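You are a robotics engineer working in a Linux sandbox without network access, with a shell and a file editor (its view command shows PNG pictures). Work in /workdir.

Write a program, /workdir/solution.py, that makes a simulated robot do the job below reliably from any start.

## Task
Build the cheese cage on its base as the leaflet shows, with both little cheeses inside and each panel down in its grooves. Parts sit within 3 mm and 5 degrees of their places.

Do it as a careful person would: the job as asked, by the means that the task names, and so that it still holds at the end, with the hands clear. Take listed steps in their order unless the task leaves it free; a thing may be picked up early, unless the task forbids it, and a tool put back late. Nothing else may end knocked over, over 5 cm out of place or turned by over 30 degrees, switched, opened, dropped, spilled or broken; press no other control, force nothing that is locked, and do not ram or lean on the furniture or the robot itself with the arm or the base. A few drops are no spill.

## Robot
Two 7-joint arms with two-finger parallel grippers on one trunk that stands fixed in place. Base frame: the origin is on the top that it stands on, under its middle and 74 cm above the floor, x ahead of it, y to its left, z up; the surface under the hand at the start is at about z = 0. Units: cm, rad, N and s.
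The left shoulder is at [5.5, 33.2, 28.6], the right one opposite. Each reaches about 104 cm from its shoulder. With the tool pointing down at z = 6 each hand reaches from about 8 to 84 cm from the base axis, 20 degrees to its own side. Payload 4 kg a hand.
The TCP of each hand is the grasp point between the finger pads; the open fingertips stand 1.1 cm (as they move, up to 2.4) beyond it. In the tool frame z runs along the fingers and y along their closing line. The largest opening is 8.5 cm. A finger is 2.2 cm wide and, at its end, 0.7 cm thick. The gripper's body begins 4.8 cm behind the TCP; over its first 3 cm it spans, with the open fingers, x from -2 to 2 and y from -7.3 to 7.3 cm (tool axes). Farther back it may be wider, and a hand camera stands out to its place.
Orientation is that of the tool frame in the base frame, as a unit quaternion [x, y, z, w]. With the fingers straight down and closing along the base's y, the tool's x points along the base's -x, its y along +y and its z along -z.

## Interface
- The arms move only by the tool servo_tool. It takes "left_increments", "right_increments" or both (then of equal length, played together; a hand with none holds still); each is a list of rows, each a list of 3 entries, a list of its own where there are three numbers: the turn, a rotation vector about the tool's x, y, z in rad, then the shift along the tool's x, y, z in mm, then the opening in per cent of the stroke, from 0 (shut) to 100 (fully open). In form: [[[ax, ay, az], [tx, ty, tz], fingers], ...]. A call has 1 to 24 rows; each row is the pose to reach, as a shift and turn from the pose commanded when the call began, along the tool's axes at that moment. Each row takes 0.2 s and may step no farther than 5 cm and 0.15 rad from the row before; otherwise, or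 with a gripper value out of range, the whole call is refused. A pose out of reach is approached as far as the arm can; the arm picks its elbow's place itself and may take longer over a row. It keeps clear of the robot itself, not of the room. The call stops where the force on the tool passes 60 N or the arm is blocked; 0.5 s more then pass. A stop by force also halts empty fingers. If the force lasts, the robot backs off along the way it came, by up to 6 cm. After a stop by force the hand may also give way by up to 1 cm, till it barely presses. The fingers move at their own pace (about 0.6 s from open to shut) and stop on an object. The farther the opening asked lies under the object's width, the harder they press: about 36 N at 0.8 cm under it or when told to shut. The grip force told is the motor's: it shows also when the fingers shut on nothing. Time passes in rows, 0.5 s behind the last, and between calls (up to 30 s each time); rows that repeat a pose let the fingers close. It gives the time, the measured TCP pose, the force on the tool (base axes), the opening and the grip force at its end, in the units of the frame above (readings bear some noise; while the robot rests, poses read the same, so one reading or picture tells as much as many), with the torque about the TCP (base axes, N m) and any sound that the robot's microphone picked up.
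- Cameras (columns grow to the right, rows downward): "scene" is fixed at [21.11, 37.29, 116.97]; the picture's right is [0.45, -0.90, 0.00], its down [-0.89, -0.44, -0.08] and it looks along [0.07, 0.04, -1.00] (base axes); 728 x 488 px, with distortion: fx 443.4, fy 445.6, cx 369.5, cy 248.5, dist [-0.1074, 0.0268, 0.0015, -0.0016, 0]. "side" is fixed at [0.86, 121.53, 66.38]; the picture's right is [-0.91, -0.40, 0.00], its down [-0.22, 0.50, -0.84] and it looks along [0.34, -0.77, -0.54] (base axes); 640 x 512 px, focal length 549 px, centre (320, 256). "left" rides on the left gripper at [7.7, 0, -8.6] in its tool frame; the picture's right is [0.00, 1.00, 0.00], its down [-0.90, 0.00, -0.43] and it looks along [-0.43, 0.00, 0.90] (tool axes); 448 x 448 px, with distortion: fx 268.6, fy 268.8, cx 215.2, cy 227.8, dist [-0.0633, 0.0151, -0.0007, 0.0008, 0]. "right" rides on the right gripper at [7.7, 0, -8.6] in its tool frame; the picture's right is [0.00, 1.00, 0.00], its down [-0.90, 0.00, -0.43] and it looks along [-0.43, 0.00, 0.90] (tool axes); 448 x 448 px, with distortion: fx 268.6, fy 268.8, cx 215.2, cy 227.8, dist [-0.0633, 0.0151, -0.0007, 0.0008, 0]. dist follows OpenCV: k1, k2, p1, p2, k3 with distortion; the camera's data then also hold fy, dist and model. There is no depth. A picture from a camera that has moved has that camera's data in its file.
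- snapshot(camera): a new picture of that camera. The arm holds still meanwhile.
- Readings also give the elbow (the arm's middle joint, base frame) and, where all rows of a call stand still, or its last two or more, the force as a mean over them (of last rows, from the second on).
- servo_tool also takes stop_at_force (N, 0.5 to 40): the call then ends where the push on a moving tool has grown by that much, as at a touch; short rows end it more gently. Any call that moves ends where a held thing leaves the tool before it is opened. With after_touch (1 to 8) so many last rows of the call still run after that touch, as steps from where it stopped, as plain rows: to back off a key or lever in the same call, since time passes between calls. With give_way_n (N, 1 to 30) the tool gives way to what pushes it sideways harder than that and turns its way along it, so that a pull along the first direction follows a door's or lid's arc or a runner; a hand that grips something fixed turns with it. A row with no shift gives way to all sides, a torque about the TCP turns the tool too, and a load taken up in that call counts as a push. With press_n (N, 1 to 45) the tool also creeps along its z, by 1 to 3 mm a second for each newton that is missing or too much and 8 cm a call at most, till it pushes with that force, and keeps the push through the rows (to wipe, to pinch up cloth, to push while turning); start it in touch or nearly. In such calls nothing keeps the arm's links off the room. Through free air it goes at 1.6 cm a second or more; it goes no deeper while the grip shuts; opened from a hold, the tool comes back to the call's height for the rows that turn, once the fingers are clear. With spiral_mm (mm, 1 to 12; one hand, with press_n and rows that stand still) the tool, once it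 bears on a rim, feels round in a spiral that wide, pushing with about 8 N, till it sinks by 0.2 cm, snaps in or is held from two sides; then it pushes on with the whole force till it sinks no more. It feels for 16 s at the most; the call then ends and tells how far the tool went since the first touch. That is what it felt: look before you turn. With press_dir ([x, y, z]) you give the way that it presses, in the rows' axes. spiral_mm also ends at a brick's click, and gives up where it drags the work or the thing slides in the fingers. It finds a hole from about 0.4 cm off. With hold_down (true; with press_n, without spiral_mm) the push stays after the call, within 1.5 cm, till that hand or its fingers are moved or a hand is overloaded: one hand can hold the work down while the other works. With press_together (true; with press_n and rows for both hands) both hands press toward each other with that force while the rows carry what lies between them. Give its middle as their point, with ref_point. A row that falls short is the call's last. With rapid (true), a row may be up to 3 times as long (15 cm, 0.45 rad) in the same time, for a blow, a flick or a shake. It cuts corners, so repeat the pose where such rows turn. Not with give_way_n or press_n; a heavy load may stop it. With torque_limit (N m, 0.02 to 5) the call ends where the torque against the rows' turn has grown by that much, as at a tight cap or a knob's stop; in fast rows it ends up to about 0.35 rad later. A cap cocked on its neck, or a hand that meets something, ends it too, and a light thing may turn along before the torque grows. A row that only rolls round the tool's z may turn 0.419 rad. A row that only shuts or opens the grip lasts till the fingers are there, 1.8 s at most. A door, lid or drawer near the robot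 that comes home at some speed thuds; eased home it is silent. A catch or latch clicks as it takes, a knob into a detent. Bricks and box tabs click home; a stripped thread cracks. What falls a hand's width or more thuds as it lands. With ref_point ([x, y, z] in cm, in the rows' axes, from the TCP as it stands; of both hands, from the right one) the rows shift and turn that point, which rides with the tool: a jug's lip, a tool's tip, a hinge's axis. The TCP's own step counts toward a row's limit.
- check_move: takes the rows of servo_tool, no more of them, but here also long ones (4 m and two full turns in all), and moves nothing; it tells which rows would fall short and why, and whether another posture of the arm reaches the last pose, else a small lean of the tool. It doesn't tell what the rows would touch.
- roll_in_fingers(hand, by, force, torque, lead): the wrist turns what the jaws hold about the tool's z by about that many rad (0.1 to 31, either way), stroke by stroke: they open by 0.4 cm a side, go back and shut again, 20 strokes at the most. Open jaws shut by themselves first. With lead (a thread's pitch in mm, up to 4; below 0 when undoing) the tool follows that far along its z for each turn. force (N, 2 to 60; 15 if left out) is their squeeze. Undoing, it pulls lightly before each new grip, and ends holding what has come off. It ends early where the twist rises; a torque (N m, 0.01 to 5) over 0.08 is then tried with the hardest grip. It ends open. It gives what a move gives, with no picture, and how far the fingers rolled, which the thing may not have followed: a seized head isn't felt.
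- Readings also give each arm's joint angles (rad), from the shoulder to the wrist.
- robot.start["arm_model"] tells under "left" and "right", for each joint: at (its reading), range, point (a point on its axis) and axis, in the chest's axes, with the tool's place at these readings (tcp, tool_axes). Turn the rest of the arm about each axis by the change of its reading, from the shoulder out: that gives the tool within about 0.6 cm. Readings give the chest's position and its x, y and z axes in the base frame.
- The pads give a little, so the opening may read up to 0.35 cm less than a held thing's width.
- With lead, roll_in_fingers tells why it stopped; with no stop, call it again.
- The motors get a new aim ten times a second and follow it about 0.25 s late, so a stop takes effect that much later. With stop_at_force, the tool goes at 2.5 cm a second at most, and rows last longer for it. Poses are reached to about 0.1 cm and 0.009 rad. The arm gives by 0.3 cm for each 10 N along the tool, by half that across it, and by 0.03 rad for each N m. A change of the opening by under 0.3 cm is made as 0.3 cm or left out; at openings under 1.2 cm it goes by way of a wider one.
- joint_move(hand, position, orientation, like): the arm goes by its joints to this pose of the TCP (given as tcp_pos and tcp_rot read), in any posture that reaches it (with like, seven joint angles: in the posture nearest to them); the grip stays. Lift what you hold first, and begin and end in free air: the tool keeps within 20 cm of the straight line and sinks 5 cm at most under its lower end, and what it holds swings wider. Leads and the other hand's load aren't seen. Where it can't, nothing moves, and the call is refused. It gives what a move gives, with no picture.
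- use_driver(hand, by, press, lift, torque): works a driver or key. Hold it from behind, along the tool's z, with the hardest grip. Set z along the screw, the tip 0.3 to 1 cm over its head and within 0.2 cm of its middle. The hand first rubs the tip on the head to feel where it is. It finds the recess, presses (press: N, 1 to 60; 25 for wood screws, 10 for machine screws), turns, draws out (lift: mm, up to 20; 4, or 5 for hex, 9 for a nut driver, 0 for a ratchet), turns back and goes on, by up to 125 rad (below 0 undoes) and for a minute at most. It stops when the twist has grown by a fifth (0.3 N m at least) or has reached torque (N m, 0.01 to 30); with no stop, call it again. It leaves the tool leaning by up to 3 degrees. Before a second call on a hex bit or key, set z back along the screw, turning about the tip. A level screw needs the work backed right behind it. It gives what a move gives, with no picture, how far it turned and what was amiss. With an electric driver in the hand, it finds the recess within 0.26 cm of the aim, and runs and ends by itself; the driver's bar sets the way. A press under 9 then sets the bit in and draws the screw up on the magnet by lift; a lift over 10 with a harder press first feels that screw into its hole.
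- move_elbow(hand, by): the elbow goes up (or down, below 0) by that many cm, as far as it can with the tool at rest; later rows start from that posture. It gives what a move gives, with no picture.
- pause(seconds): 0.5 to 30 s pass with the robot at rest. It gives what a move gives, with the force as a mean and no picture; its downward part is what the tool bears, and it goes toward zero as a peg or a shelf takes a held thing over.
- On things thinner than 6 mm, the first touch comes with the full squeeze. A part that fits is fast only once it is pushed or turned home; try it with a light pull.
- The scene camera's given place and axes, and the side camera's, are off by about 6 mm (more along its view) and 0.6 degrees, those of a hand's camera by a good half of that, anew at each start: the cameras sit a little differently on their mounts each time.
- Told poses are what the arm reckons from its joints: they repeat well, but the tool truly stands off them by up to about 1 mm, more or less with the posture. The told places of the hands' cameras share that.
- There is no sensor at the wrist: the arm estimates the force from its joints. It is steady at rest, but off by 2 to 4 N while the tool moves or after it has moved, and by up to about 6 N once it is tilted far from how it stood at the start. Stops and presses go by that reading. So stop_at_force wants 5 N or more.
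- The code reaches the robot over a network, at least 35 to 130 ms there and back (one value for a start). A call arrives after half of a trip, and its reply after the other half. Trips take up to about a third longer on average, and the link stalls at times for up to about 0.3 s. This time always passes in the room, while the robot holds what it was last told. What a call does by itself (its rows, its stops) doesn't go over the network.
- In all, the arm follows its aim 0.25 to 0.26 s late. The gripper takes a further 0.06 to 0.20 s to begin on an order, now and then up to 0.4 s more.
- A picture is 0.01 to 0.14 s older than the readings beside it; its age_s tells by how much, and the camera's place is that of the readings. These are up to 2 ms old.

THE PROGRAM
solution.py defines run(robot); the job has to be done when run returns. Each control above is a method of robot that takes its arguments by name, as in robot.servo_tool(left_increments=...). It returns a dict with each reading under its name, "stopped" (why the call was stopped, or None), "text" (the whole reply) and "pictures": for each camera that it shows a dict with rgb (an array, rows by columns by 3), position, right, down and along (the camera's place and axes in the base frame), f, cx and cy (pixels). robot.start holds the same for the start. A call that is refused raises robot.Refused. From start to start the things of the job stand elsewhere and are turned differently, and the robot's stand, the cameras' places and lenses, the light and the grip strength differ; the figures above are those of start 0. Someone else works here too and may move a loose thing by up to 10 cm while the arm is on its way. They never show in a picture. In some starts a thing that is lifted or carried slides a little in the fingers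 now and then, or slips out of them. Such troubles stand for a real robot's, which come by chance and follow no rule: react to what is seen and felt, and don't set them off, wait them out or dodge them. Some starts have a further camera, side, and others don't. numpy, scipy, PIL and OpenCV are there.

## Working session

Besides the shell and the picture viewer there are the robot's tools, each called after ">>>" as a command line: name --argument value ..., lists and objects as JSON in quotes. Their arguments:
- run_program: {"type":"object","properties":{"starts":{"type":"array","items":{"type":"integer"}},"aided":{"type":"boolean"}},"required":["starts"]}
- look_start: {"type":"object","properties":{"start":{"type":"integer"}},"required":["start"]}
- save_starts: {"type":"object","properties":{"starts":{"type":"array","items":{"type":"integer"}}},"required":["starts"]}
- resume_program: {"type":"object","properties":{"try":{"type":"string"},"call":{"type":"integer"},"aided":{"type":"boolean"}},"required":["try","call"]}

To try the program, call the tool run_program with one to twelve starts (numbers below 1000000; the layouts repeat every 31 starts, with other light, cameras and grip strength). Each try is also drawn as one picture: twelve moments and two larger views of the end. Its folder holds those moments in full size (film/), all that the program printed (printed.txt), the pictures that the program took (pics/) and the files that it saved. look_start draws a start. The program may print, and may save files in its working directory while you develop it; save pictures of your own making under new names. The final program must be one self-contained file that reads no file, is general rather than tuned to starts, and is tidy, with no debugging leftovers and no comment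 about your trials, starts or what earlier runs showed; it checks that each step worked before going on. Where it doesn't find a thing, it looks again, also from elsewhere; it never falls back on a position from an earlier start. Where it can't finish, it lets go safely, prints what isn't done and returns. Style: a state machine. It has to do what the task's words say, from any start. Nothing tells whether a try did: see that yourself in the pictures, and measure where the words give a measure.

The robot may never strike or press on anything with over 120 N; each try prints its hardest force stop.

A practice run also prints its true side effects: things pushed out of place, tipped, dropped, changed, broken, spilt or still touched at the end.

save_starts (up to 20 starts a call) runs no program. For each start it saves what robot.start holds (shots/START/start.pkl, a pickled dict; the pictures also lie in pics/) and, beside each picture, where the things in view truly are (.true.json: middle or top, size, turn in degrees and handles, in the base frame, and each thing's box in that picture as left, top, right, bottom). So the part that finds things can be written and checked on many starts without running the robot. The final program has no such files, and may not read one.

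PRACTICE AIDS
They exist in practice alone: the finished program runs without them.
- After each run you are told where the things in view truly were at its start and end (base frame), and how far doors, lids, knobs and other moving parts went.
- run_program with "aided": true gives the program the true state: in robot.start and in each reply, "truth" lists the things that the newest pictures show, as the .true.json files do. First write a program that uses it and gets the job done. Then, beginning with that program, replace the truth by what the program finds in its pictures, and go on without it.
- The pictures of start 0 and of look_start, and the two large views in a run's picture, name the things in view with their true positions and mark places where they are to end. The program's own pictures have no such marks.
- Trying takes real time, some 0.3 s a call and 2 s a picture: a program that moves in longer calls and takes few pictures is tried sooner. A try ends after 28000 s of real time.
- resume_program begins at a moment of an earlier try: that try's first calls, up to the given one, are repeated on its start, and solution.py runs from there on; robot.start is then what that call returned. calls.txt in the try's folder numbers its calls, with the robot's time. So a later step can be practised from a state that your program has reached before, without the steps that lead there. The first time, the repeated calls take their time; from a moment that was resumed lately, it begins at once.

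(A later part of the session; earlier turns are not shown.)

```bash
cd /workdir/w; cat src/70_job.py
```

```text
# ----------------------------------------------------------------------------- the job

CARRY_HEIGHT = 15.5
STAND_OFF = 9.0
HOVER = 2.8
SEATED = (0.1, 0.1, 0.03, 0.004, 0.004, 0.03)
PATIENCE = 6
NUDGES = [(0, 0), (0, 0), (0.15, 0), (-0.15, 0), (0, 0.15), (0, -0.15)]
# Where the hands look from: the arm's turn outward and the wrist's bend; the second set is for a second look.
OUTLOOKS = [[(1.25, 1.55), (0.8, 1.0), (0.2, 1.6), (0.0, 1.0), (-0.8, 1.55), (-0.65, 0.9)],
            [(1.6, 1.25), (0.7, 1.4), (0.4, 1.15), (-0.3, 1.3), (-0.3, 0.8), (-1.1, 1.3)]]


class Kind:
    """How one kind of part is held and where it goes.

    width: what the jaws shut on; spare: how much wider they open; depth: how far below the part's top they reach;
    yaws, lean: the tool's turns about the part's axis, and its most about the closing line;
    asides: how far off the part's axis the pads may hold it; turns: the part's own turns that look alike;
    flips: whether it looks alike upside down; engage: how far it sinks into its place.
    """

    def __init__(self, name, shape, places, engage, width, spare, depth, yaws, lean, turns, asides=(), flips=False):
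        self.name, self.shape, self.places, self.engage = name, shape, places, engage
        self.width, self.spare, self.depth, self.turns = width, spare, depth, turn(Z, np.array(turns))
        self.flips = shift(shape.middle) @ turn(X, HALVES[:1 + flips]) @ shift(-shape.middle)
        leans = 0.15 * np.arange(-round(lean / 0.15), round(lean / 0.15) + 1)
        yaw, lean, aside = (grid.ravel() for grid in np.meshgrid(yaws, leans, (0, *asides)))
        across, inset = 0.5 * np.sin(lean), min(0.6 * depth, 1.8) * np.cos(lean)
        lowest = inset * np.cos(lean) + (1.1 - np.abs(across)) * np.abs(np.sin(lean))
        height = shape.corners[:, 2].max() - depth + lowest
        # In the part's frame: the middles of the pads' hold with z down, and the tool's poses.
        self.pivots = turn(Z, yaw) @ shift(np.c_[aside, 0 * aside, height]) @ POINT_DOWN
        self.grips = self.pivots @ turn(Y, lean) @ shift(np.c_[across, 0 * lean, inset - tip_reach(width)])
        self.grip_costs = 2 * lean ** 2 + 0.3 * np.abs(aside) + 1.5 * (aside != 0)

    def seats(self, place):
        return self.places[place] @ self.turns


def panel_kind(name, shape, places, asides):
    return Kind(name, shape, places, engage=POST_TOP, width=0.6, spare=1.5, depth=2.6,
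                yaws=HALVES, lean=1.05, turns=HALVES, asides=asides, flips=True)


# In the leaflet's order.
KINDS = [
    Kind("draining block", BLOCK, [shift(0, 0, BASE_TOP)], engage=0.5, width=5.85, spare=2.0, depth=1.2,
         yaws=HALVES, lean=0.75, turns=HALVES),
    Kind("cheese", CHEESE, [shift(x, 0, BASE_TOP + DISH_FLOOR) for x in (DISH_X, -DISH_X)], engage=0.8,
         width=4.8, spare=2.2, depth=1.45, yaws=ALL_ROUND, lean=1.2, turns=ALL_ROUND, flips=True),
    Kind("post", POST, [standing(a * SOCKET[0], b * SOCKET[1], yaw, BASE_TOP)
                        for (a, b), yaw in zip(((-1, -1), (1, -1), (1, 1), (-1, 1)), QUARTERS)], engage=TENON,
         width=2.6, spare=1.5, depth=3.7, yaws=QUARTERS, lean=1.35, turns=[0], asides=(0.9, -0.9)),
    panel_kind("long panel", LONG_PANEL, [shift(0, y, BASE_TOP) for y in (SOCKET[1], -SOCKET[1])], (2, -2, 4, -4)),
    panel_kind("short panel", SHORT_PANEL, [standing(x, 0, math.pi / 2, BASE_TOP) for x in (SOCKET[0], -SOCKET[0])],
               (2, -2)),
    Kind("roof", ROOF, [shift(0, 0, BASE_TOP + POST_TOP - ROOF_RIM)], engage=ROOF_RIM, width=2.6, spare=2.5, depth=2.0,
         yaws=ALL_ROUND, lean=0.6, turns=HALVES),
]


def kind_of(thing):
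    return next((kind for kind in KINDS if kind.shape is thing.shape), None)


def raised(poses, height):
    return shift(np.multiply.outer(height, Z)) @ poses


@dataclasses.dataclass
class Plan:
    """Which hand takes which part (which way up, in which grip, from which carrier and pose on it) to which place."""
    cost: float
    hand: Hand
    kind: Kind
    part: Thing
    origin: tuple
    grip: np.ndarray
    pivot: np.ndarray
    place: int
    seat: np.ndarray


def pick_run(shape, pose, grips):
    """The tool's poses for taking a part: standing off, gripping, lifted."""
    at = pose @ grips
    lift = CARRY_HEIGHT - move(pose, shape.corners)[:, 2].min()
    return np.stack([at @ shift(-STAND_OFF * Z), at, raised(at, max(lift, 3))], -3)


def place_run(kind, seats, grips):
    """The tool's poses for putting a part on a seat (given in the base frame): lifted, down."""
    at = seats @ grips
    return np.stack([raised(at, CARRY_HEIGHT - seats[..., 2, 3] - kind.shape.corners[:, 2].min()), at], -3)


class Job:
    """The state machine. Each state is a method that does a step, checks it and returns the next state."""

    def __init__(self, robot):
        self.room = Room(robot)
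        self.lost = kit()
        self.base = next(group[0] for group in self.lost if group[0].shape is BASE)
        self.filled = {}
        self.plan = self.hand = self.gauged_by = self.watcher = None
        self.calibrated, self.fallen, self.inspected = set(), set(), {}
        self.views, self.overviews, self.backdrop, self.setbacks = [], [], [], []
        self.troubles = self.misses = 0

    def run(self):
        state = self.survey
        while state:
            log(f"[{state.__name__}]", self.plan.kind.name if self.plan else "")
            try:
                state = state()
            except Trouble as trouble:
                print(f"{state.__name__}: {trouble}")
                self.troubles += 1
                state = self.recover if self.troubles <= PATIENCE + 3 else self.report

    # -- helpers

    @property
    def things(self):
        return self.room.things

    def lose(self, thing):
        """Forgets where the thing is, and so all that it carries."""
        group = group_of(thing, self.things)
        self.room.things = [other for other in self.things if other not in group]
        thing.hand_to(None)
        thing.pivot = np.eye(4)
        self.lost.append(group)
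        self.inspected.pop(thing, None)
        if thing is self.base:
            self.gauged_by = None

    def outward(self, hand, azimuth, bend=None, roll=0.0):
        angles = tucked(azimuth * np.sign(hand.chain.shoulder[1]) * hand.chain.signs[0], roll)
        angles[5] = bend or angles[5]
        return angles

    def park(self, hand):
        goal = self.outward(hand, 1.75, roll=np.clip(hand.angles[6], -2.5, 2.5))
        if np.abs(goal - hand.angles).max() > 0.4:
            hand.travel(goal)

    def rise(self, hand, height):
        if hand.pose[2, 3] < height:
            hand.slide(raised(hand.aim, height - hand.aim[2, 3]))

    def look_round(self, outlooks):
        """Takes pictures of the whole table from high up, with one hand after the other."""
        for hand in sorted(self.room.hands, key=lambda hand: hand is not self.hand):
            self.park(hand)
        self.overviews.append(self.room.overview())
        for hand in self.room.hands:
            for azimuth, bend in outlooks:
                hand.travel(self.outward(hand, azimuth, bend))
                self.views.append(hand.look())
                if hand.load:
                    self.views[-1].blockers.append(Thing("load", hand.load.shape, hand.load.pose))
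            self.overviews.append(self.room.overview())
            self.park(hand)
        for hand in set(self.room.hands) - self.calibrated:
            share = find_seat([view for view in self.views if view.mount is hand.mount])
            log("  seat", hand.side, share)
            if share > 0.6:
                self.calibrated.add(hand)
        for mount in [hand.mount for hand in self.room.hands] + [self.room.scene_mount]:
            mount.learn_hue([view for view in self.views + self.overviews if view.mount is mount])
        return Chart(self.views, self.overviews)

    def seat(self, kind, place, part, seat):
        """Notes that the part sits in that place."""
        part.carrier, part.local, part.pivot = self.base, seat, np.eye(4)
        self.filled[kind, place] = part
        self.fallen.discard(part)

    def near_views(self, hand, part):
        """Pictures of a part from two sides, with that hand; none if it can't get there."""
        self.park(self.room.other(hand))
        self.hand, views, size = hand, [], 1.5 * (part.shape.radius - CHEESE.radius)
        for _ in range(2):
            poses = facing(hand, part.middle, ALL_ROUND, np.arange(-1.2, 0.7, 0.2), np.add((17, 22, 28), size))
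            eyes = (poses @ hand.mount.local)[:, :3, 3]
            sights = unit(eyes - part.middle)
            costs = 4 * (sights[:, 2] - 0.8) ** 2 + 0.06 * length(eyes - part.middle)
            for view in views:
                costs += 6 * np.maximum(sights @ unit(view.eye - part.middle) - 0.6, 0)
            posture = self.room.viewpoint(hand, [part], poses, costs)
            if posture is None:
                return []
            hand.travel(posture)
            views.append(hand.look())
        return views

    def find_fallen(self, part, last_look):
        """Seeks a part all round where it was lost. If nothing shows at the last look, it may be under that spot."""
        if part.local is None or not kind_of(part):
            return False
        centred, merits = Clues(self.views, part, self.things, self.backdrop).hunt(32)
        log("  hunt", merits[:3], centred[0][:3, 3])
        if merits[0] > 0.25:
            part.local = centred[0] @ shift(-part.shape.middle)
        elif last_look:
            part.local = raised(part.local, min(7 - part.middle[2], 0))
        self.fallen.add(part)
        return merits[0] > 0.25 or last_look

    def view_of(self, hand, subjects, target, yaws, distances, pitches=np.arange(-0.3, 0.5, 0.15)):
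        """Goes where the hand's camera shows the subjects well and takes a picture; None if it can't."""
        posture = self.room.viewpoint(hand, subjects, facing(hand, target, yaws, pitches, distances))
        if posture is None:
            return None
        hand.travel(posture)
        return hand.look()

    def rate(self, hand, runs, kind, opening, ignore, touching=np.inf):
        """The costs of going through each run of poses, the second of which is at the work, and the postures."""
        _, first, index = np.unique(runs.round(3).reshape(len(runs), -1) + 0.0, axis=0,
                                    return_index=True, return_inverse=True)
        runs = runs[first]
        costs = [self.room.crowding(runs[:, 0], hand_balls(OPEN) + (0, 0, 0, 0.8), ignore)]
        for end, share, width in itertools.product({0, runs.shape[1] - 1} - {1}, (0, 0.2, 0.45, 0.7), (kind.width, opening)):
            poses = runs[:, 1] + share * (runs[:, end] - runs[:, 1])
            costs.append(self.room.crowding(poses, hand_balls(width) + (0, 0, 0, 0.7 * share), ignore))
        cost = np.minimum(np.max(costs, axis=0), touching)
        angles, clear = np.zeros(runs.shape[:2] + (7,)), np.isfinite(cost)
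        if clear.any():
            angles[clear], strain = self.room.postures(hand, runs[clear], aside=True)
            cost[clear] += strain
        return cost[index.ravel()], angles[index.ravel()]

    def free_places(self, kind):
        return [place for place in range(len(kind.places)) if (kind, place) not in self.filled]

    def plans(self, kind, parts):
        """The best way for each hand to put each of the parts in each of the free places."""
        grips = kind.grips
        for hand in self.room.hands:
            puts = {}
            for place in self.free_places(kind):
                runs = place_run(kind, self.base.pose @ kind.seats(place)[:, None], grips[None]).reshape(-1, 2, 4, 4)
                put, angles = self.rate(hand, runs, kind, kind.width + 1, parts)
                puts[place] = put.reshape(-1, len(grips)), angles[:, 0].reshape(-1, len(grips), 7)
            for part, flip in itertools.product(parts, kind.flips):
                runs = pick_run(kind.shape, part.pose @ flip, grips)
                take, angles = self.rate(hand, runs, kind, kind.width + kind.spare, [part])
                take += kind.grip_costs + 0.06 * np.abs(angles[:, 0] - hand.angles).max(-1)
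                take += 0.7 * (hand is not self.hand) - 0.5 * (self.inspected.get(part) is hand)
                for failed in self.setbacks:
                    if failed.hand is hand and failed.part is part:
                        take += 3 * (np.einsum("kij,ij->k", grips[:, :3, :3], failed.grip[:3, :3]) > 2.85)
                for place, (put, put_angles) in puts.items():
                    cost = take + put + 0.1 * np.abs(put_angles - angles[:, 2]).max(-1)
                    s, g = np.unravel_index(cost.argmin(), cost.shape)
                    if np.isfinite(cost[s, g]):
                        yield Plan(cost[s, g], hand, kind, part, (part.carrier, part.local @ flip),
                                   grips[g], kind.pivots[g], place, kind.seats(place)[s])

    def reach(self, run):
        """Goes to the first pose of a run, in a posture that suits all of it."""
        angles, cost = self.room.postures(self.hand, run[None], self.hand.width)
        if not np.isfinite(cost[0]):
            raise Trouble(f"the {self.hand.side} hand can't reach there")
        self.hand.travel(angles[0, 0])
        self.hand.slide(run[0])

    def settle(self, goal, point):
        """Corrects the aim until a point that rides with the tool truly is where the goal has it."""
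        for _ in range(4):
            miss = move(goal, point) - move(self.hand.pose, point)
            if length(miss[:2]) < 0.04:
                break
            self.hand.follow([shift(0.8 * miss) @ self.hand.aim])

    def holds(self):
        """Whether the fingers stand as far apart as the part is wide."""
        return -min(0.65, self.plan.kind.width / 2) < self.hand.width - self.plan.kind.width < 0.35

    def keep_hold(self):
        if not self.holds():
            raise Trouble(f"the {self.plan.kind.name} has left the fingers")

    def sight_part(self, reach, swing):
        """Measures the part to be taken, and its holder. Tells how far it is from where it was thought to be."""
        part, view = self.plan.part, self.hand.look()
        before, holder = part.pose, part.carrier or part
        share, count = follow_up(view, holder, self.things, reach, swing)
        log("  sight", (share, count))
        if count > 10 and share < 0.45:
            self.lose(holder)
            raise Trouble(f"the {holder.name} is not where it was")
        if part.carrier:
            if part.shape is POST:
                poses, play = part.local @ turn(Z, QUARTERS), (0.1, 0.1, 0, 0, 0, 0.02)
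            else:
                poses, play = part.local @ turn(X, np.array([0, 0.06, -0.06])), (0.2, 0.05, 0, 0.02, 0, 0.02)
            share, count = fit_best([view], part, self.things, poses, play)
            log("  part", (share, count))
< truncated lines 304-377 >
...               elif length(thing.local[:3, 3] - was[:3, 3]) < 1:
                    thing.local = was
            for group in sorted(self.lost, key=lambda group: FINDING_ORDER.index(group[0].shape)):
                if chart.find(group, self.things) or self.find_fallen(group[0], outlooks is OUTLOOKS[-1]):
                    self.lost.remove(group)
                    self.things.extend(group)
            self.room.note_clutter(chart)
            if not self.lost:
                break
        if self.hand is None:
            self.backdrop = [(view.eye, (view.like("table") < 0.5) & (view.depths(self.things, 0.5) == FAR))
                             for view in self.views]
        self.views, self.overviews = [], []
        if self.base not in self.things:
            raise Trouble("the base is not to be seen")
        return self.carry if self.hand and self.hand.load else self.choose

    def choose(self):
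        """Plans the next step of the leaflet: fallen parts first, and none that another place needs more."""
        if self.fallen & set(self.things) - set(self.inspected):
            return self.inspect
        kind = next((kind for kind in KINDS if self.free_places(kind)), None)
        if kind is None:
            return self.finish
        parts = [part for part in self.things if part.shape is kind.shape and part not in self.filled.values()]
        plans = sorted(self.plans(kind, parts), key=lambda plan: plan.cost)
        if not plans:
            raise Trouble(f"there is no way to put a {kind.name} in place")
        costs = np.full((len(parts), len(kind.places)), 100.0)
        for plan in plans[::-1]:
            costs[parts.index(plan.part), plan.place] = plan.cost

        def urgency(plan):
            rest = np.delete(np.delete(costs, parts.index(plan.part), 0), plan.place, 1)
            return 20 * (plan.part in self.fallen) - 2 * plan.cost - rest[linear_sum_assignment(rest)].sum()

        self.plan = plan = max(plans, key=urgency)
        plan.part.place(plan.origin[1])
        log("  plan", plan.hand.side, kind.name, where(plan.part), "cost", plan.cost, "lean", math.pi - tilt_of(plan.grip), "aside", length(plan.pivot[:2, 3]))
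        self.hand, self.misses = plan.hand, 0
        self.park(self.room.other(plan.hand))
        if self.gauged_by is not plan.hand:
            return self.gauge
        if kind.shape is CHEESE and self.inspected.get(plan.part) is not plan.hand:
            return self.inspect
        return self.approach

    def gauge(self):
        """Measures the base with the working hand, and checks the parts on it that are new or may have moved."""
        base, hand = self.base, self.hand
        unsure = {place: part for place, part in self.filled.items() if part not in self.inspected and not hand.load}
        view = self.view_of(hand, [base, *unsure.values()][:2], base.middle + 3 * Z, ALL_ROUND, (24, 28, 32))
        if view is None:
            raise Trouble("the base can't be seen from near by")
        before = base.local
        base_share, count = follow_up(view, base, self.things, 1.2, 0.06)
        log("  gauged", (base_share, count), unscrew(inverse(before) @ base.local)[[0, 1, 5]])
        for place, part in unsure.items():
            share, count = fit_best([view], part, self.things, [part.local], SEATED)
            log("  seated", part.name, (share, count))
            if share < 0.5 and count > 20:
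                print(f"gauge: a {part.name} does not seem to sit in its place")
                del self.filled[place]
                part.hand_to(None)
                self.fallen.add(part)
                self.gauged_by = None
                return self.inspect
            self.inspected[part] = hand
        if base_share < 0.6:
            self.lose(base)
            raise Trouble("the base is not where it was")
        self.gauged_by = hand
        return self.carry if hand.load else self.choose

    def inspect(self):
        """Finds from two sides how a cheese or a fallen part lies; the latter may also sit in a place."""
        doubtful = [part for part in self.things if part in self.fallen and part not in self.inspected]
        part = doubtful[0] if doubtful else self.plan.part
        kind = kind_of(part)
        hands = sorted(self.room.hands, key=lambda hand: abs(length(hand.chain.shoulder - part.middle) - 50))
        views = next(filter(None, (self.near_views(hand, part) for hand in (hands if doubtful else [self.hand]))), None)
        if views is None:
            raise Trouble(f"the {part.name} can't be seen from near by")
        share = lie_of_cheese(views, part, self.things) if kind.shape is CHEESE else 0
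        if share < 0.6:
            likely = [self.base.pose @ kind.places[place] for place in self.free_places(kind)]
            if self.plan.part is part and self.plan.origin[0]:
                likely.append(self.plan.origin[0].pose @ self.plan.origin[1])
            share = lie_of_part(views, part, self.things, likely)
        log("  lies", share, where(part))
        if share < 0.5:
            self.lose(part)
            raise Trouble(f"the {part.name} is not where it was")
        self.inspected[part] = self.hand
        middle = shift(kind.shape.middle)
        for place in self.free_places(kind):
            for seat, flip in itertools.product(kind.seats(place), kind.flips):
                off = unscrew(inverse(self.base.pose @ seat @ middle) @ part.pose @ flip @ middle)
                if length(off[:3]) < 0.35 and length(off[3:]) < 0.2:
                    self.seat(kind, place, part, seat)
        return self.choose

    def approach(self):
        """Stands off the part and measures it."""
        self.hand.opening = OPEN
        self.reach(pick_run(self.plan.kind.shape, self.plan.part.pose, self.plan.grip))
        return self.choose if self.sight_part(1.5, 0.1) > 1.0 else self.grasp

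    def grasp(self):
        plan, hand, part, kind = self.plan, self.hand, self.plan.part, self.plan.kind
        at = part.pose @ plan.grip
        hand.set_fingers(min(kind.width + kind.spare, OPEN))
        if not (hand.slide(at @ shift(0, 0, -kind.depth - 1.5), step=2) and hand.slide(at, step=0.5, stop_at_force=10)):
            raise Trouble(f"the fingers met something at the {kind.name}: {hand.stopped}")
        self.settle(at, np.zeros(3))
        if self.sight_part(0.6, 0.04) > 0.5:
            hand.slide(at @ shift(0, 0, -kind.depth - 1.5), step=1)
            return self.choose
        hand.set_fingers(0)
        log("  shut", hand.width, hand.force, hand.stopped)
        if not self.holds():
            raise Trouble(f"the fingers missed the {kind.name}")
        plan.origin = part.carrier, part.local
        off = unscrew(inverse(plan.pivot) @ plan.grip @ inverse(hand.pose) @ part.pose @ plan.pivot)
        part.carrier, part.pivot = hand, plan.pivot
        part.local = inverse(plan.grip) @ plan.pivot @ screw(off * (1, 0, 1, 0, 1, 0)) @ inverse(plan.pivot)
        return self.lift

    def lift(self):
        hand, part = self.hand, self.plan.part
        height = CARRY_HEIGHT - move(part.pose, part.shape.corners)[:, 2].min()
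        if hand.slide(raised(hand.aim, 2.5), step=0.6):
            hand.slide(raised(hand.aim, max(height - 2.5, 0)), step=2.5)
        log("  lifted", hand.width, hand.force, hand.stopped)
        self.sight_load(hand.look())
        return self.carry

    def carry(self):
        """Takes the part over a free place; over another than planned if that suits better as it is held now."""
        plan, hand, kind = self.plan, self.hand, self.plan.kind
        options = [(place, seat) for place in self.free_places(kind) for seat in kind.seats(place)]
        runs = place_run(kind, self.base.pose @ np.array([seat for _, seat in options]), inverse(plan.part.local))
        costs, _ = self.rate(hand, runs, kind, kind.width + 1, [], touching=8)
        costs -= [4 * np.allclose(seat, plan.seat) for _, seat in options]
        if not np.isfinite(costs.min()):
            self.troubles += 1
            return self.put_back
        plan.place, plan.seat = options[costs.argmin()]
        self.reach(runs[costs.argmin()])
        self.keep_hold()
        return self.align

    def align(self):
        """Just over the place, measures the part in the fingers and the base under it."""
        plan, hand, part, kind, base = self.plan, self.hand, self.plan.part, self.plan.kind, self.base
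        for _ in range(3):
            hand.slide(self.goal(kind.engage + HOVER), step=1.5)
            view, before = hand.look(), base.local
            if self.watcher is None:
                self.sight_load(view)
            pairs = [(view, thing) for thing in group_of(base, self.things)]
            share, count = agreement(fit([(base, (0.1, 0.1, 0, 0, 0, 0.01))], pairs, self.things, (4, 3, 2)))
            if count > 40 and share < 0.65:
                base.local = before
                share, count = follow_up(view, base, self.things, 1.5, 0.1)
            log("  base", (share, count), unscrew(inverse(before) @ base.local)[[0, 1, 5]])
            if count > 40 and share < 0.45:
                self.lose(base)
                raise Trouble("the base is not where it was")
            if count <= 40:
                self.gauged_by = None
            if apart(BASE, before, base.local) > 2:
                self.dismiss_watcher()
                self.rise(hand, self.goal(CARRY_HEIGHT)[2, 3] - plan.seat[2, 3])
                return self.gauge
            if apart(kind.shape, self.goal(kind.engage + HOVER) @ part.local, part.pose) < 0.7:
                break
        hard_to_see = kind.engage > 2 or (self.misses and kind.shape is POST)
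        return self.witness if hard_to_see and self.watcher is None else self.engage

    def witness(self):
        """The other hand goes where it sees from the side how a tall part hangs over its place."""
        part, other = self.plan.part, self.room.other(self.hand)
        poses = facing(other, part.middle - 3 * Z, ALL_ROUND, np.arange(-1.0, 0.7, 0.2), (28, 36, 46, 58))
        sights = (poses @ other.mount.local)[:, :3, 3] - part.middle
        costs = 0.05 * length(sights) + 5 * (1 - np.abs(unit(sights) @ self.hand.pose[:3, 1]))
        posture = self.room.viewpoint(other, [part], poses, costs)
        if posture is not None:
            self.watcher = other
            other.travel(posture)
        return self.engage

    def engage(self):
        """Sets the part's foot just over its place, and a panel's corners into the grooves."""
        hand, part, kind = self.hand, self.plan.part, self.plan.kind
        self.watch()
        for _ in range(3):
            if not hand.slide(self.goal(kind.engage + 0.5), step=0.6, stop_at_force=7):
                return self.back_off
            self.settle(self.goal(kind.engage + 0.5), move(part.local, kind.shape.corners[:, 2].min() * Z))
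            if self.watch() < 0.1:
                break
        if kind.engage > 2:
            if not self.lower(kind.engage - 1, 0.12):
                return self.back_off
            if (self.watch() if self.watcher else self.sight_load(hand.look())) > 0.4:
                return self.back_off
        self.dismiss_watcher()
        return self.insert

    def insert(self):
        """Lowers the part gently until it rests. Fingers that rest on the block may leave a flat part higher."""
        kind = self.plan.kind
        if kind.engage < 2 or self.lower(0.4, 0.5):
            self.lower(-0.6, 0.11)
        log("  down", self.hand.pose[:3, 3] - self.goal(0)[:3, 3], self.hand.force, bool(self.hand.stopped), self.hand.width)
        self.keep_hold()
        allowed = 0.75 if kind.engage < 1 and self.misses else 0.3
        return self.release if self.hand.pose[2, 3] - self.goal(0)[2, 3] < allowed else self.back_off

    def back_off(self):
        """Takes up again a part that did not go down."""
        hand, kind = self.hand, self.plan.kind
        self.keep_hold()
        log("  missed at", hand.pose[2, 3] - self.goal(0)[2, 3])
        hand.slide(raised(hand.aim, self.goal(kind.engage + HOVER)[2, 3] - hand.aim[2, 3]), step=1)
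        self.misses += 1
        if self.misses > len(NUDGES) + 1:
            self.troubles += 1
            return self.put_back
        return self.align if self.gauged_by or self.watcher else self.gauge

    def release(self):
        plan = self.plan
        self.seat(plan.kind, plan.place, plan.part, plan.seat)
        self.inspected.pop(plan.part, None)
        self.let_go()
        self.troubles, self.setbacks = 0, []
        return self.gauge

    def put_back(self):
        """Sets the part down where it came from, to be taken in another grip or left there."""
        plan, hand, part = self.plan, self.hand, self.plan.part
        self.dismiss_watcher()
        carrier, local = plan.origin
        down = (carrier.pose @ local if carrier else local) @ inverse(part.local)
        self.rise(hand, hand.pose[2, 3] + CARRY_HEIGHT - move(part.pose, part.shape.corners)[:, 2].min())
        self.reach(np.array([raised(down, hand.pose[2, 3] - down[2, 3]), down]))
        if hand.slide(raised(down, 3), step=1, stop_at_force=7):
            self.settle(raised(down, 3), part.local[:3, 3])
            hand.slide(raised(hand.aim, -3.5), step=0.15, stop_at_force=7)
        part.carrier, part.local, part.pivot = carrier, local, np.eye(4)
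        self.setbacks.append(plan)
        self.inspected.pop(part, None)
        self.let_go()
        return self.choose if self.troubles <= PATIENCE else self.finish

    def recover(self):
        """Gets the hand clear after a trouble, and finds again what is lost."""
        hand = self.hand
        if self.plan:
            self.setbacks.append(self.plan)
        if hand and hand.load and not self.holds():
            log("DROPPED", hand.load.name)
            self.fallen.add(hand.load)
            self.lose(hand.load)
            self.inspected, self.gauged_by = {}, None
        if hand and hand.load:
            self.rise(hand, hand.pose[2, 3] + CARRY_HEIGHT - move(hand.load.pose, hand.load.shape.corners)[:, 2].min())
        elif hand:
            hand.set_fingers(min(hand.width + 1, OPEN))
            hand.slide(hand.aim @ shift(0, 0, -4), step=1)
            self.rise(hand, 18)
            hand.set_fingers(OPEN)
        self.dismiss_watcher()
        if self.troubles > PATIENCE:
            return self.put_back if hand and hand.load else self.finish
        return self.survey if self.lost else self.carry if hand and hand.load else self.choose

    def finish(self):
        for hand in sorted(self.room.hands, key=lambda hand: hand is not self.hand):
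            self.park(hand)
        return self.report

    def report(self):
        missing = [kind.name for kind in KINDS for _ in self.free_places(kind)]
        print(f"Not in place: {', '.join(missing)}." if missing else "The cheese cage is built.")


def run(robot):
    Job(robot).run()
```

```bash
cd /workdir/w; sed -n 300,382p src/70_job.py
```

```text
            else:
                poses, play = part.local @ turn(X, np.array([0, 0.06, -0.06])), (0.2, 0.05, 0, 0.02, 0, 0.02)
            share, count = fit_best([view], part, self.things, poses, play)
            log("  part", (share, count))
            if count > 25 and share < 0.42:
                self.lose(part)
                raise Trouble(f"a {part.name} is not in its holder")
        log("  at", where(part), "off", apart(part.shape, before, part.pose))
        return apart(part.shape, before, part.pose)

    def sight_load(self, view):
        """Measures the part in the fingers. Tells how far it has slid there."""
        part = self.plan.part
        self.keep_hold()
        before = part.local
        share = measure_held(view, part, self.things)
        log("  held", self.hand.width, share, unscrew(inverse(inverse(self.plan.grip) @ part.pivot) @ part.local @ part.pivot)[[0, 2, 4, 5]],
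            "slid", apart(part.shape, before, part.local))
        return apart(part.shape, before, part.local)

    def watch(self):
        """Measures from the other hand how the part hangs over the base. Tells how far that is from the belief."""
        if self.watcher is None:
            return 0
        part, base, view = self.plan.part, self.base, self.watcher.look()
        self.keep_hold()
        before, seated = part.local, base.local
        pairs = [(view, thing) for thing in group_of(base, self.things)]
        seen = agreement(fit([(base, (0.2, 0.2, 0.2, 0.003, 0.003, 0.003))], pairs, self.things))
        log("  watch base", seen, unscrew(inverse(seated) @ base.local)[:3])
        view.carried, base.local = seated @ inverse(base.local) @ view.carried, seated
        search(view, [part], self.things, spread_out(x=(0.9, 0.3), z=(2.1, 0.3), turn_y=(0.6, 0.025)))
        share, count = agreement(fit([(part, (0.3, 0.03, 0.3, 0.002, 0.1, 0.002))], [(view, part)], self.things))
        moved = unscrew(inverse(before @ part.pivot) @ part.local @ part.pivot) * (share > 0.55 and count > 15)
        part.local = before @ part.pivot @ screw(moved * (1, 0, 1, 0, 1, 0)) @ inverse(part.pivot)
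        log("  watch", (share, count), moved[[0, 1, 2, 4]], apart(part.shape, before, part.local))
        return apart(part.shape, before, part.local)

    def dismiss_watcher(self):
        watcher, self.watcher = self.watcher, None
        if watcher:
            self.park(watcher)

    def goal(self, height):
        """The tool's pose that holds the part that high over its seat; a little aside after misses."""
        nudge = NUDGES[self.misses % len(NUDGES)]
        return raised(self.base.pose @ shift(*nudge, 0) @ self.plan.seat, height) @ inverse(self.plan.part.local)

    def lower(self, height, step):
        """Goes straight down to that height over the seat. Tells whether nothing was in the way."""
        drop = self.hand.aim[2, 3] - self.goal(height)[2, 3]
        return self.hand.slide(raised(self.hand.aim, -drop), step, stop_at_force=7)

    def let_go(self):
        """Opens the fingers and takes them up and away from the part."""
        hand, kind = self.hand, self.plan.kind
        hand.set_fingers(kind.width + 1)
        hand.slide(raised(hand.aim, kind.depth + 1), step=1)
        hand.opening = OPEN
        hand.slide(raised(hand.aim, 5))

    # -- states

    def survey(self):
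        """Finds what is lost, checks that the rest is still in its place, and notes the clutter."""
        if self.hand is None:
            for hand in self.room.hands:
                self.rise(hand, 42)
        self.views, self.overviews = [], []
        for outlooks in OUTLOOKS:
            chart = self.look_round(outlooks)
            for thing in [thing for thing in self.things if thing.carrier is None]:
                was = thing.local
                share = chart.match(thing, was, self.things)
                log("  still", thing.name, share, length(thing.local[:3, 3] - was[:3, 3]))
                if share < 0.55:
                    self.lose(thing)
                elif length(thing.local[:3, 3] - was[:3, 3]) < 1:
                    thing.local = was
            for group in sorted(self.lost, key=lambda group: FINDING_ORDER.index(group[0].shape)):
                if chart.find(group, self.things) or self.find_fallen(group[0], outlooks is OUTLOOKS[-1]):
                    self.lost.remove(group)
                    self.things.extend(group)
```

```bash
cd /workdir/w; cat src/50_finding.py
```

```text
# ----------------------------------------------------------------------------- finding things

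CELL = 0.5
FIELD = np.stack(np.meshgrid(np.arange(-25, 120, CELL), np.arange(-90, 120, CELL), indexing="ij"), -1)
ON_TABLE = (0.4, 0.4, 0, 0, 0, 0.05)
TALLEST = 28.0
# Ways in which a held part may have moved, each with the handicap that it has against staying put.
SLIPS = [(0.0, np.eye(4)[None]), (0.1, shift(0, 0, 1.3) @ spread_out(z=(1.7, 0.1), turn_y=(0.3, 0.015))),
         (0.22, shift(0, 0, 0.8) @ spread_out(x=(0.9, 0.15), z=(1.6, 0.2), turn_y=(0.45, 0.025)))]


def field_at(height):
    return np.dstack([FIELD, np.full(FIELD.shape[:2], height)])


def group_of(thing, things):
    """The thing with all that it carries."""
    return [thing] + [other for other in things if other.carrier is thing]


def clearance(points, things, most=5.0):
    """Each point's distance from the table and the things, as far as that is less than the most."""
    gaps = np.minimum(points[..., 2], most)
    for thing in things:
        near = length(points - thing.middle) < thing.shape.radius + most
        if near.any():
            gaps[near] = np.minimum(gaps[near], thing.distance(points[near]))
    return gaps


def locate(view, thing, things, reach, swing):
    """Refits a thing that stands on the table, with all that it carries. Returns their agreement."""
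    group = group_of(thing, things)
    step = 2.5 * length(thing.middle - view.eye) / view.lens["f"]
    turns = {} if thing.shape is CHEESE else {"turn_z": (swing, step / thing.shape.radius)}
    search(view, group, things, spread_out(x=(reach, step), y=(reach, step), **turns))
    return agreement(fit([(thing, ON_TABLE)], [(view, member) for member in group], things))


def follow_up(view, thing, things, reach, swing):
    """Like locate, but where the thing suits the picture poorly, it is also sought farther off."""
    near, pose = locate(view, thing, things, reach, swing), thing.local
    if near[0] < 0.8 and thing.shape is not CHEESE:
        search(view, group_of(thing, things), things, spread_out(x=(11, 0.4), y=(11, 0.4)))
        far = locate(view, thing, things, 0.8, 0.15)
        log("  far", near, far)
        if far[0] > max(near[0] + 0.15, 0.6) and far[1] > 0.3 * near[1]:
            return far
    thing.local = pose
    return near


def fit_best(views, thing, things, poses, spreads, reaches=(5, 3, 2)):
    """Fits the thing from each of the poses, and keeps the one whose edges suit the views best."""
    options = []
    for thing.local in poses:
        share, count = agreement(fit([(thing, spreads)], [(view, thing) for view in views], things, reaches))
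        options.append(((share - 0.55) * count + 2 * thing.pose[2, 2], (share, count), thing.local))
    if len(options) > 1: log("  best", *[option[1] for option in sorted(options, key=lambda o: -o[0])[:6]])
    _, result, thing.local = max(options, key=lambda option: option[0])
    return result


def find_seat(views):
    """Corrects the seat of a hand's camera by where its views show the open jaws. Returns the agreement."""
    mount, jaws = views[0].mount, Thing("jaws", open_jaws_shape(), np.eye(4))
    blend = View({**views[0].lens, "rgb": np.mean([view.lens["rgb"] for view in views], axis=0)}, np.eye(4), mount)
    jaws.pivot = mount.local
    search(blend, [jaws], [], spread_out(x=(0.7, 0.07), y=(0.7, 0.07), z=(1.25, 0.25)))
    share, _ = agreement(fit([(jaws, (0.4, 0.4, 0.6, 0.006, 0.006, 0.006))], [(blend, jaws)], [], (5, 3, 2, 2)))
    if share > 0.6:
        mount.local = inverse(jaws.local) @ mount.local
    return share


def lie_of_cheese(views, cheese, things):
    """Fits a cheese that may lie flat, on something or leaning on it. Returns its agreement."""
    start, sights = cheese.local, []
    for view in views:
        cheese.local = start
        locate(view, cheese, things, 2.0, 0)
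        sights.append(unit(cheese.middle - view.eye))
    across = np.eye(3) - np.einsum("ki,kj->kij", sights, sights)
    pull = 0.01 * np.eye(3)
    middle = np.linalg.solve(across.sum(0) + pull, np.einsum("kij,kj->i", across, [view.eye for view in views])
                             + pull @ cheese.middle)
    cheese.pivot, options = shift(CHEESE.middle), []
    for tilt, towards in [(0, 0)] + [(0.3, angle) for angle in ALL_ROUND[::4]]:
        cheese.local = shift(middle) @ turn(Z, towards) @ turn(X, tilt) @ shift(-CHEESE.middle)
        traces = fit([(cheese, (0.3, 0.3, 0.3, 0.1, 0.1, 0))], [(view, cheese) for view in views], things, (6, 4, 3, 2))
        options.append((agreement(traces)[0] - 0.1 * tilt_of(cheese.local), cheese.local))
    share, cheese.local = max(options, key=lambda option: option[0])
    cheese.pivot = np.eye(4)
    return share


@functools.lru_cache
def crosswise(shape, axis):
    """The shape with the edges that run along the axis, more or less, counted several times over."""
    if shape is CHEESE:
        return shape
    repeats = np.where(np.abs(shape.tangents @ axis) > 0.7, 6 if shape.colour == "green" else 2, 1)
    points, tangents = np.repeat(shape.points, repeats, 0), 0.05 * np.repeat(shape.tangents, repeats, 0)
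    return Shape(shape.colour, shape.solids, zip(points - tangents, points + tangents))


def measure_held(view, part, things):
    """Refits a part in the fingers, where it may have slid down or turned about its pivot between the pads.

    It is taken to have stayed as it was, unless the picture suits another pose clearly better.
    """
    shape, start, options = part.shape, part.local, []
    play = [(part, (0.03, 0.01, 0.1, 0.002, 0.02, 0.03 if shape is ROOF else 0.002))]
    part.shape = crosswise(shape, tuple(part.pivot[:3, 1].round(2)))
    for handicap, motions in SLIPS:
        part.local = start
        search(view, [part], things, motions)
        share, _ = agreement(fit(play, [(view, part)], things, (4, 3, 2)))
        options.append((share + suitability(view, [part], things, np.eye(4)[None])[0] - handicap, share, part.local))
        if share > 0.9:
            break
    log("  options", *[(o[0], 100 * o[1]) for o in options])
    _, share, part.local = max(options, key=lambda option: option[0])
    part.shape = shape
    return share


def best_views(views, thing, things, count):
    """The views that show the thing best."""
    points = move(thing.pose, thing.shape.points[::3])
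    others = [other for other in things if other not in group_of(thing, things)]
    merits = [view.shows(points, others).mean() ** 2 * view.lens["f"] / length(view.eye - thing.middle)
              * unit(view.eye - thing.middle)[2] for view in views]
    return [views[k] for k in np.argsort(merits)[::-1][:count] if merits[k] > 0.4 * max(merits)]


def footprint(shape):
    return Solid(*(np.c_[shape.corners[:, :2], np.full(len(shape.corners), z)] for z in (-50, 50)))


def covered(things, margin):
    """The cells of the field that lie under the things, or that near to them."""
    cells = np.zeros(FIELD.shape[:2], np.uint8)
    for thing in things:
        corners = (move(thing.pose, thing.shape.corners)[:, :2] - FIELD[0, 0]) / CELL
        cv2.fillConvexPoly(cells, cv2.convexHull(corners[:, ::-1].round().astype(np.int32)), 1)
    return distance_transform_edt(1 - cells) * CELL <= margin


class Chart:
    """The table from above, as the hands' views and the fixed camera's overviews show it together."""

    def __init__(self, views, overviews):
        self.near_views, self.views = views, views + overviews
        self.votes = sum(pick(view.bare, view.project(field_at(0))) for view in self.views)
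        self.stood_on = 1 - np.max([pick(view.like("table") * view.clear, view.project(field_at(1)))
                                    for view in self.views], axis=0)
        self.table = self.table_top()

    def colour(self, colour, height):
        """How much the views show the colour at that height, for each cell of the field."""
        points = field_at(height)
        total, weights = 0.0, 0.01
        for view in self.views:
            pixels = view.project(points)
            weight = pick(view.clear * (1 - 0.7 * view.clipped), pixels) * unit(view.eye - points)[..., 2] ** 4
            total, weights = total + weight * pick(view.like(colour), pixels), weights + weight
        return (total / weights).astype(np.float32)

    def table_top(self):
        """The cells within the table's outline."""
        bare = np.uint8((self.colour("table", 0) > 0.6) & (self.votes > 1.5))
        bare = cv2.morphologyEx(bare, cv2.MORPH_OPEN, np.ones((5, 5)))
        outlines = cv2.findContours(bare, cv2.RETR_EXTERNAL, cv2.CHAIN_APPROX_SIMPLE)[0]
        large = [points for points in outlines if cv2.contourArea(points) * CELL ** 2 > 150]
        if not large:
            return bare >= 0
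        corners = cv2.boxPoints(cv2.minAreaRect(np.vstack(large)))
        return cv2.fillConvexPoly(0 * bare, corners.round().astype(np.int32), 1) > 0

    def candidates(self, shape, free, count=3):
        """The likeliest poses for the shape among the free cells, with their scores."""
        picture = 0.7 * self.colour(shape.colour, 1.5) + 0.3 * self.stood_on
        if shape is PANEL_HOLDER:
            picture = 0.3 * self.colour(shape.colour, 1.5) + 0.7 * self.stood_on
        picture, plan = picture * free, footprint(shape)
        steps = np.arange(-14, 14.1, CELL)
        spots = np.stack(np.meshgrid(steps, steps, [0.0], indexing="ij"), -1)[:, :, 0]
        yaws = np.arange(1 if shape is CHEESE else 36) * math.pi / 36
        scores = []
        for yaw in yaws:
            distance = plan.distance(move(turn(Z, -yaw), spots))
            inside, ring = distance < -0.2, (distance > 0.3) & (distance < 2)
            scores.append(cv2.filter2D(picture, -1, inside / inside.sum() - ring / ring.sum()))
        scores, yaws = np.max(scores, axis=0), yaws[np.argmax(scores, axis=0)]
        if shape is PANEL_HOLDER:
            scores += np.minimum(8 * cv2.blur(self.colour("green", 7) * free, (24, 24)), 0.4) - 0.4
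        for _ in range(count):
            cell = np.unravel_index(scores.argmax(), scores.shape)
            yield scores[cell], standing(*FIELD[cell], yaws[cell])
            scores[length(FIELD - FIELD[cell]) < max(4, 0.7 * shape.radius)] = -1

    def match(self, thing, pose, things):
        """How well the thing's edges suit the views near that pose; it is left where the best view has it."""
        shares, thing.local = [0.0], pose
        for view in best_views(self.near_views, thing, things, 3)[::-1]:
            thing.local = pose
            shares.append(locate(view, thing, things, 1.4, 0.08)[0])
        return sum(shares) / max(len(shares) - 1, 1)

    def find(self, group, things):
        """Puts the first of the group where the views show it, if they do. The things are those known."""
        thing, options, last = group[0], [], group[0].local
        if thing.shape not in FINDING_ORDER[:6]:
            return False
        turns = QUARTERS if thing.shape is PANEL_HOLDER else HALVES if group[1:] else [0]
        for score, pose in self.candidates(thing.shape, self.table & ~covered(things, 0.3)):
            if score > max([0.25] + [option[1] - 0.25 for option in options]):
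                options += [(score + self.match(thing, pose @ turn(Z, angle), things + group), score, thing.local)
                            for angle in turns]
        total, _, thing.local = max(options + [(1.2, 0, last)], key=lambda option: option[0])
        log("  find", thing.name, " ".join("%.2f+%.2f" % (b, a - b) for a, b, _ in options), total > 1.2 and where(thing))
        return total > 1.2

    def heights(self, cells):
        """How high something may stand on each of the cells, as far as bare table shows past it."""
        unknown = np.uint8((self.votes < 0.5) & cells)
        unknown = cv2.morphologyEx(unknown, cv2.MORPH_OPEN, np.ones((3, 3)))
        solid = cv2.morphologyEx(unknown, cv2.MORPH_CLOSE, np.ones((7, 7))) > 0
        heights = np.zeros(solid.shape)
        for height in np.arange(2, TALLEST + 1, 2):
            heights[solid] = height
            points = field_at(height)[solid]
            solid[solid] = np.all([pick(view.bare, view.project(points)) < 0.5 for view in self.views], axis=0)
        tall = cv2.dilate(heights * (heights > 22), cv2.getStructuringElement(cv2.MORPH_ELLIPSE, (21, 21)))
        return np.maximum(heights, tall * (heights > 0))


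class Clues:
    """Where the views show a fallen part's colour although nothing else accounts for that.

    backdrop: pairs of an eye and the pixels that showed clutter from there before anything was moved.
    Poses that are called centred are those of the part's middle.
    """

    def __init__(self, views, part, things, backdrop=()):
        self.part, self.things, self.maps = part, [thing for thing in things if thing is not part], []
        self.random = np.random.default_rng(int(1000 * length(part.middle)))
        shape = part.shape
        core = np.maximum(shape.size / 2 - 0.45, 0)
        self.probes = np.clip(shape.points - shape.middle, -core, core)[::len(shape.points) // 50]
        for view in views:
            alike = [thing for thing in self.things if thing.shape.colour == shape.colour]
            accounted = view.depths(alike, 0.3) < FAR
            for eye, clutter in backdrop:
                accounted |= clutter & (length(eye - view.eye) < 1)
            gain = view.clear * (view.like(shape.colour) * (1 - 0.65 * accounted) - 0.35)
            self.maps.append((view, np.float32(gain), view.depths(self.things)))

    def gains(self, points, blur):
        """How much each view speaks for the part being at each of the points."""
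        for view, gain, depths in self.maps:
            pixels = view.project(points)
            shown = pick(depths, pixels) > length(points - view.eye) - 0.7
            sigma = blur * view.lens["f"] / length(view.eye - self.part.middle)
            yield view, shown * pick(cv2.GaussianBlur(gain, (0, 0), sigma), pixels)

    def merit(self, centred, blur):
        """How well the part suits the views, and rests on something, in each of the poses."""
        points, faces = move(centred, self.probes), unit(1 / self.part.shape.size)
        gaps = clearance(points, self.things)
        merit = -3 * np.maximum(-gaps, 0).mean(-1) - 0.15 * np.maximum(gaps.min(-1) - 0.7, 0)
        for view, gain in self.gains(points, blur):
            sights = np.einsum("...i,...ij", unit(centred[..., :3, 3] - view.eye), centred[..., :3, :3])
            merit += gain.mean(-1) * np.sqrt(np.abs(sights) @ faces)
        return merit

    def guesses(self, reach, count):
        """Centred poses, half of them resting ones, that touch spots with the part's colour."""
        spots = self.random.uniform((-reach, -reach, 0.3), (reach, reach, 14), (20 * count, 3))
        spots += self.part.middle * (1, 1, 0)
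        spots = spots[np.argsort(sum(gain for _, gain in self.gains(spots, 0.3)))[-count // 20:]]
        tilts = Rotation.from_rotvec(self.random.normal(size=(count, 3)) * self.random.choice([0, 0.4], (count, 1)))
        poses = shift(self.random.choice(spots, count)) @ turn(Z, self.random.uniform(0, 2 * math.pi, count))
        poses[:, :3, :3] = poses[:, :3, :3] @ tilts.as_matrix()
        return poses @ self.random.choice(SQUARE_TURNS, count) @ shift(-self.random.choice(self.probes, count))

    def refine(self, centred, spreads):
        """Varies each pose by ever smaller amounts, keeping what suits better. Gives them sorted, with merits."""
        for spread in spreads:
            size = (len(centred), 24, 6)
            steps = spread * self.random.normal(size=size) * self.random.random(size)
            steps[:, 0] = 0
            varied = centred[:, None] @ shift(steps[..., :3])
            twists = Rotation.from_rotvec(steps[..., 3:].reshape(-1, 3) * 1.5 / self.part.shape.radius)
            varied[..., :3, :3] = varied[..., :3, :3] @ twists.as_matrix().reshape(-1, 24, 3, 3)
            merits = self.merit(varied, 0.1 + 0.3 * spread)
            centred = varied[np.arange(len(centred)), merits.argmax(1)]
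        order = np.argsort(-merits.max(1))
        return centred[order], merits.max(1)[order]

    def hunt(self, reach):
        """The likeliest centred poses within that reach of where the part was last known, and their merits."""
        centred = self.guesses(reach, 12000)
        merits = np.concatenate([self.merit(some, 0.6) for some in np.array_split(centred, 12)])
        centred, _ = self.refine(centred[np.argsort(-merits)[:60]], np.geomspace(2.5, 1, 10))
        return self.refine(centred[:20], np.geomspace(1.2, 0.2, 20))


def lie_of_part(views, part, things, likely):
    """Fits a part that may lie anyhow, perhaps in one of the likely poses. Returns its agreement."""
    shape, last = part.shape, part.local
    part.pivot = shift(shape.middle)
    likely = [pose @ part.pivot for pose in likely if length(move(pose, shape.middle) - part.middle) < 9]
    centred, merits = Clues(views, part, things).hunt(7)
    log("  near hunt", merits[:4])
    twists = turn(Z, np.array([0, 0.5, -0.5] if shape is POST else [0]))
    alike = SQUARE_TURNS[np.abs(np.abs(SQUARE_TURNS[:, :3, :3]) @ shape.size - shape.size).max(1) < 0.6]
    centred = np.array([*likely, *centred[0] @ twists, *centred[1] @ twists])
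    poses = (centred[:, None] @ alike @ inverse(part.pivot)).reshape(-1, 4, 4)
    share, count = fit_best(views, part, things, poses, (0.3, 0.3, 0.3, 0.08, 0.08, 0.08), (7, 5, 3, 2))
    if share < 0.5 or count < 20:
        part.local, share = last, 0
    part.pivot = inverse(part.local) @ shift(part.middle)
    return share


class Relief:
    """Heights over the field, as an obstacle."""

    def __init__(self, heights):
        heights, levels = np.float32(heights[::2, ::2]), range(int(TALLEST) + 12)
        self.depths = np.empty(heights.shape + (len(levels),), np.float32)
        asides = [cv2.distanceTransform(np.uint8(heights <= z), cv2.DIST_L2, 5).clip(0, 99) for z in levels]
        for z in levels:
            outside = np.min([np.hypot(asides[below], z - below) for below in range(z + 1)], axis=0)
            inside = cv2.distanceTransform(np.uint8(heights > z), cv2.DIST_L2, 5)
            self.depths[..., z] = outside - np.minimum(inside, np.maximum(heights - z, 0))

    def gaps(self, balls):
        cells = np.moveaxis(balls[..., :3] - (*FIELD[0, 0], 0), -1, 0)
        return map_coordinates(self.depths, cells, order=1, mode="nearest") - balls[..., 3]


FINDING_ORDER = [ROOF, BLOCK, BASE, POST_HOLDER, PANEL_HOLDER, CHEESE, POST, LONG_PANEL, SHORT_PANEL]


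def kit():
    """The things to be found, in groups whose first carries the rest."""
    posts, panels = Thing("post holder", POST_HOLDER), Thing("panel holder", PANEL_HOLDER)
    slots = zip((-6.6, -2.2, 2.2, 6.6), (LONG_PANEL, LONG_PANEL, SHORT_PANEL, SHORT_PANEL))
    return [[Thing("roof", ROOF)], [Thing("draining block", BLOCK)], [Thing("base", BASE)],
            [posts] + [Thing("post", POST, shift(x, 0, 2.4), posts) for x in (-9, -3, 3, 9)],
            [panels] + [Thing("panel", shape, shift(0, y, 0.65), panels) for y, shape in slots],
            [Thing("cheese", CHEESE)], [Thing("cheese", CHEESE)]]
```

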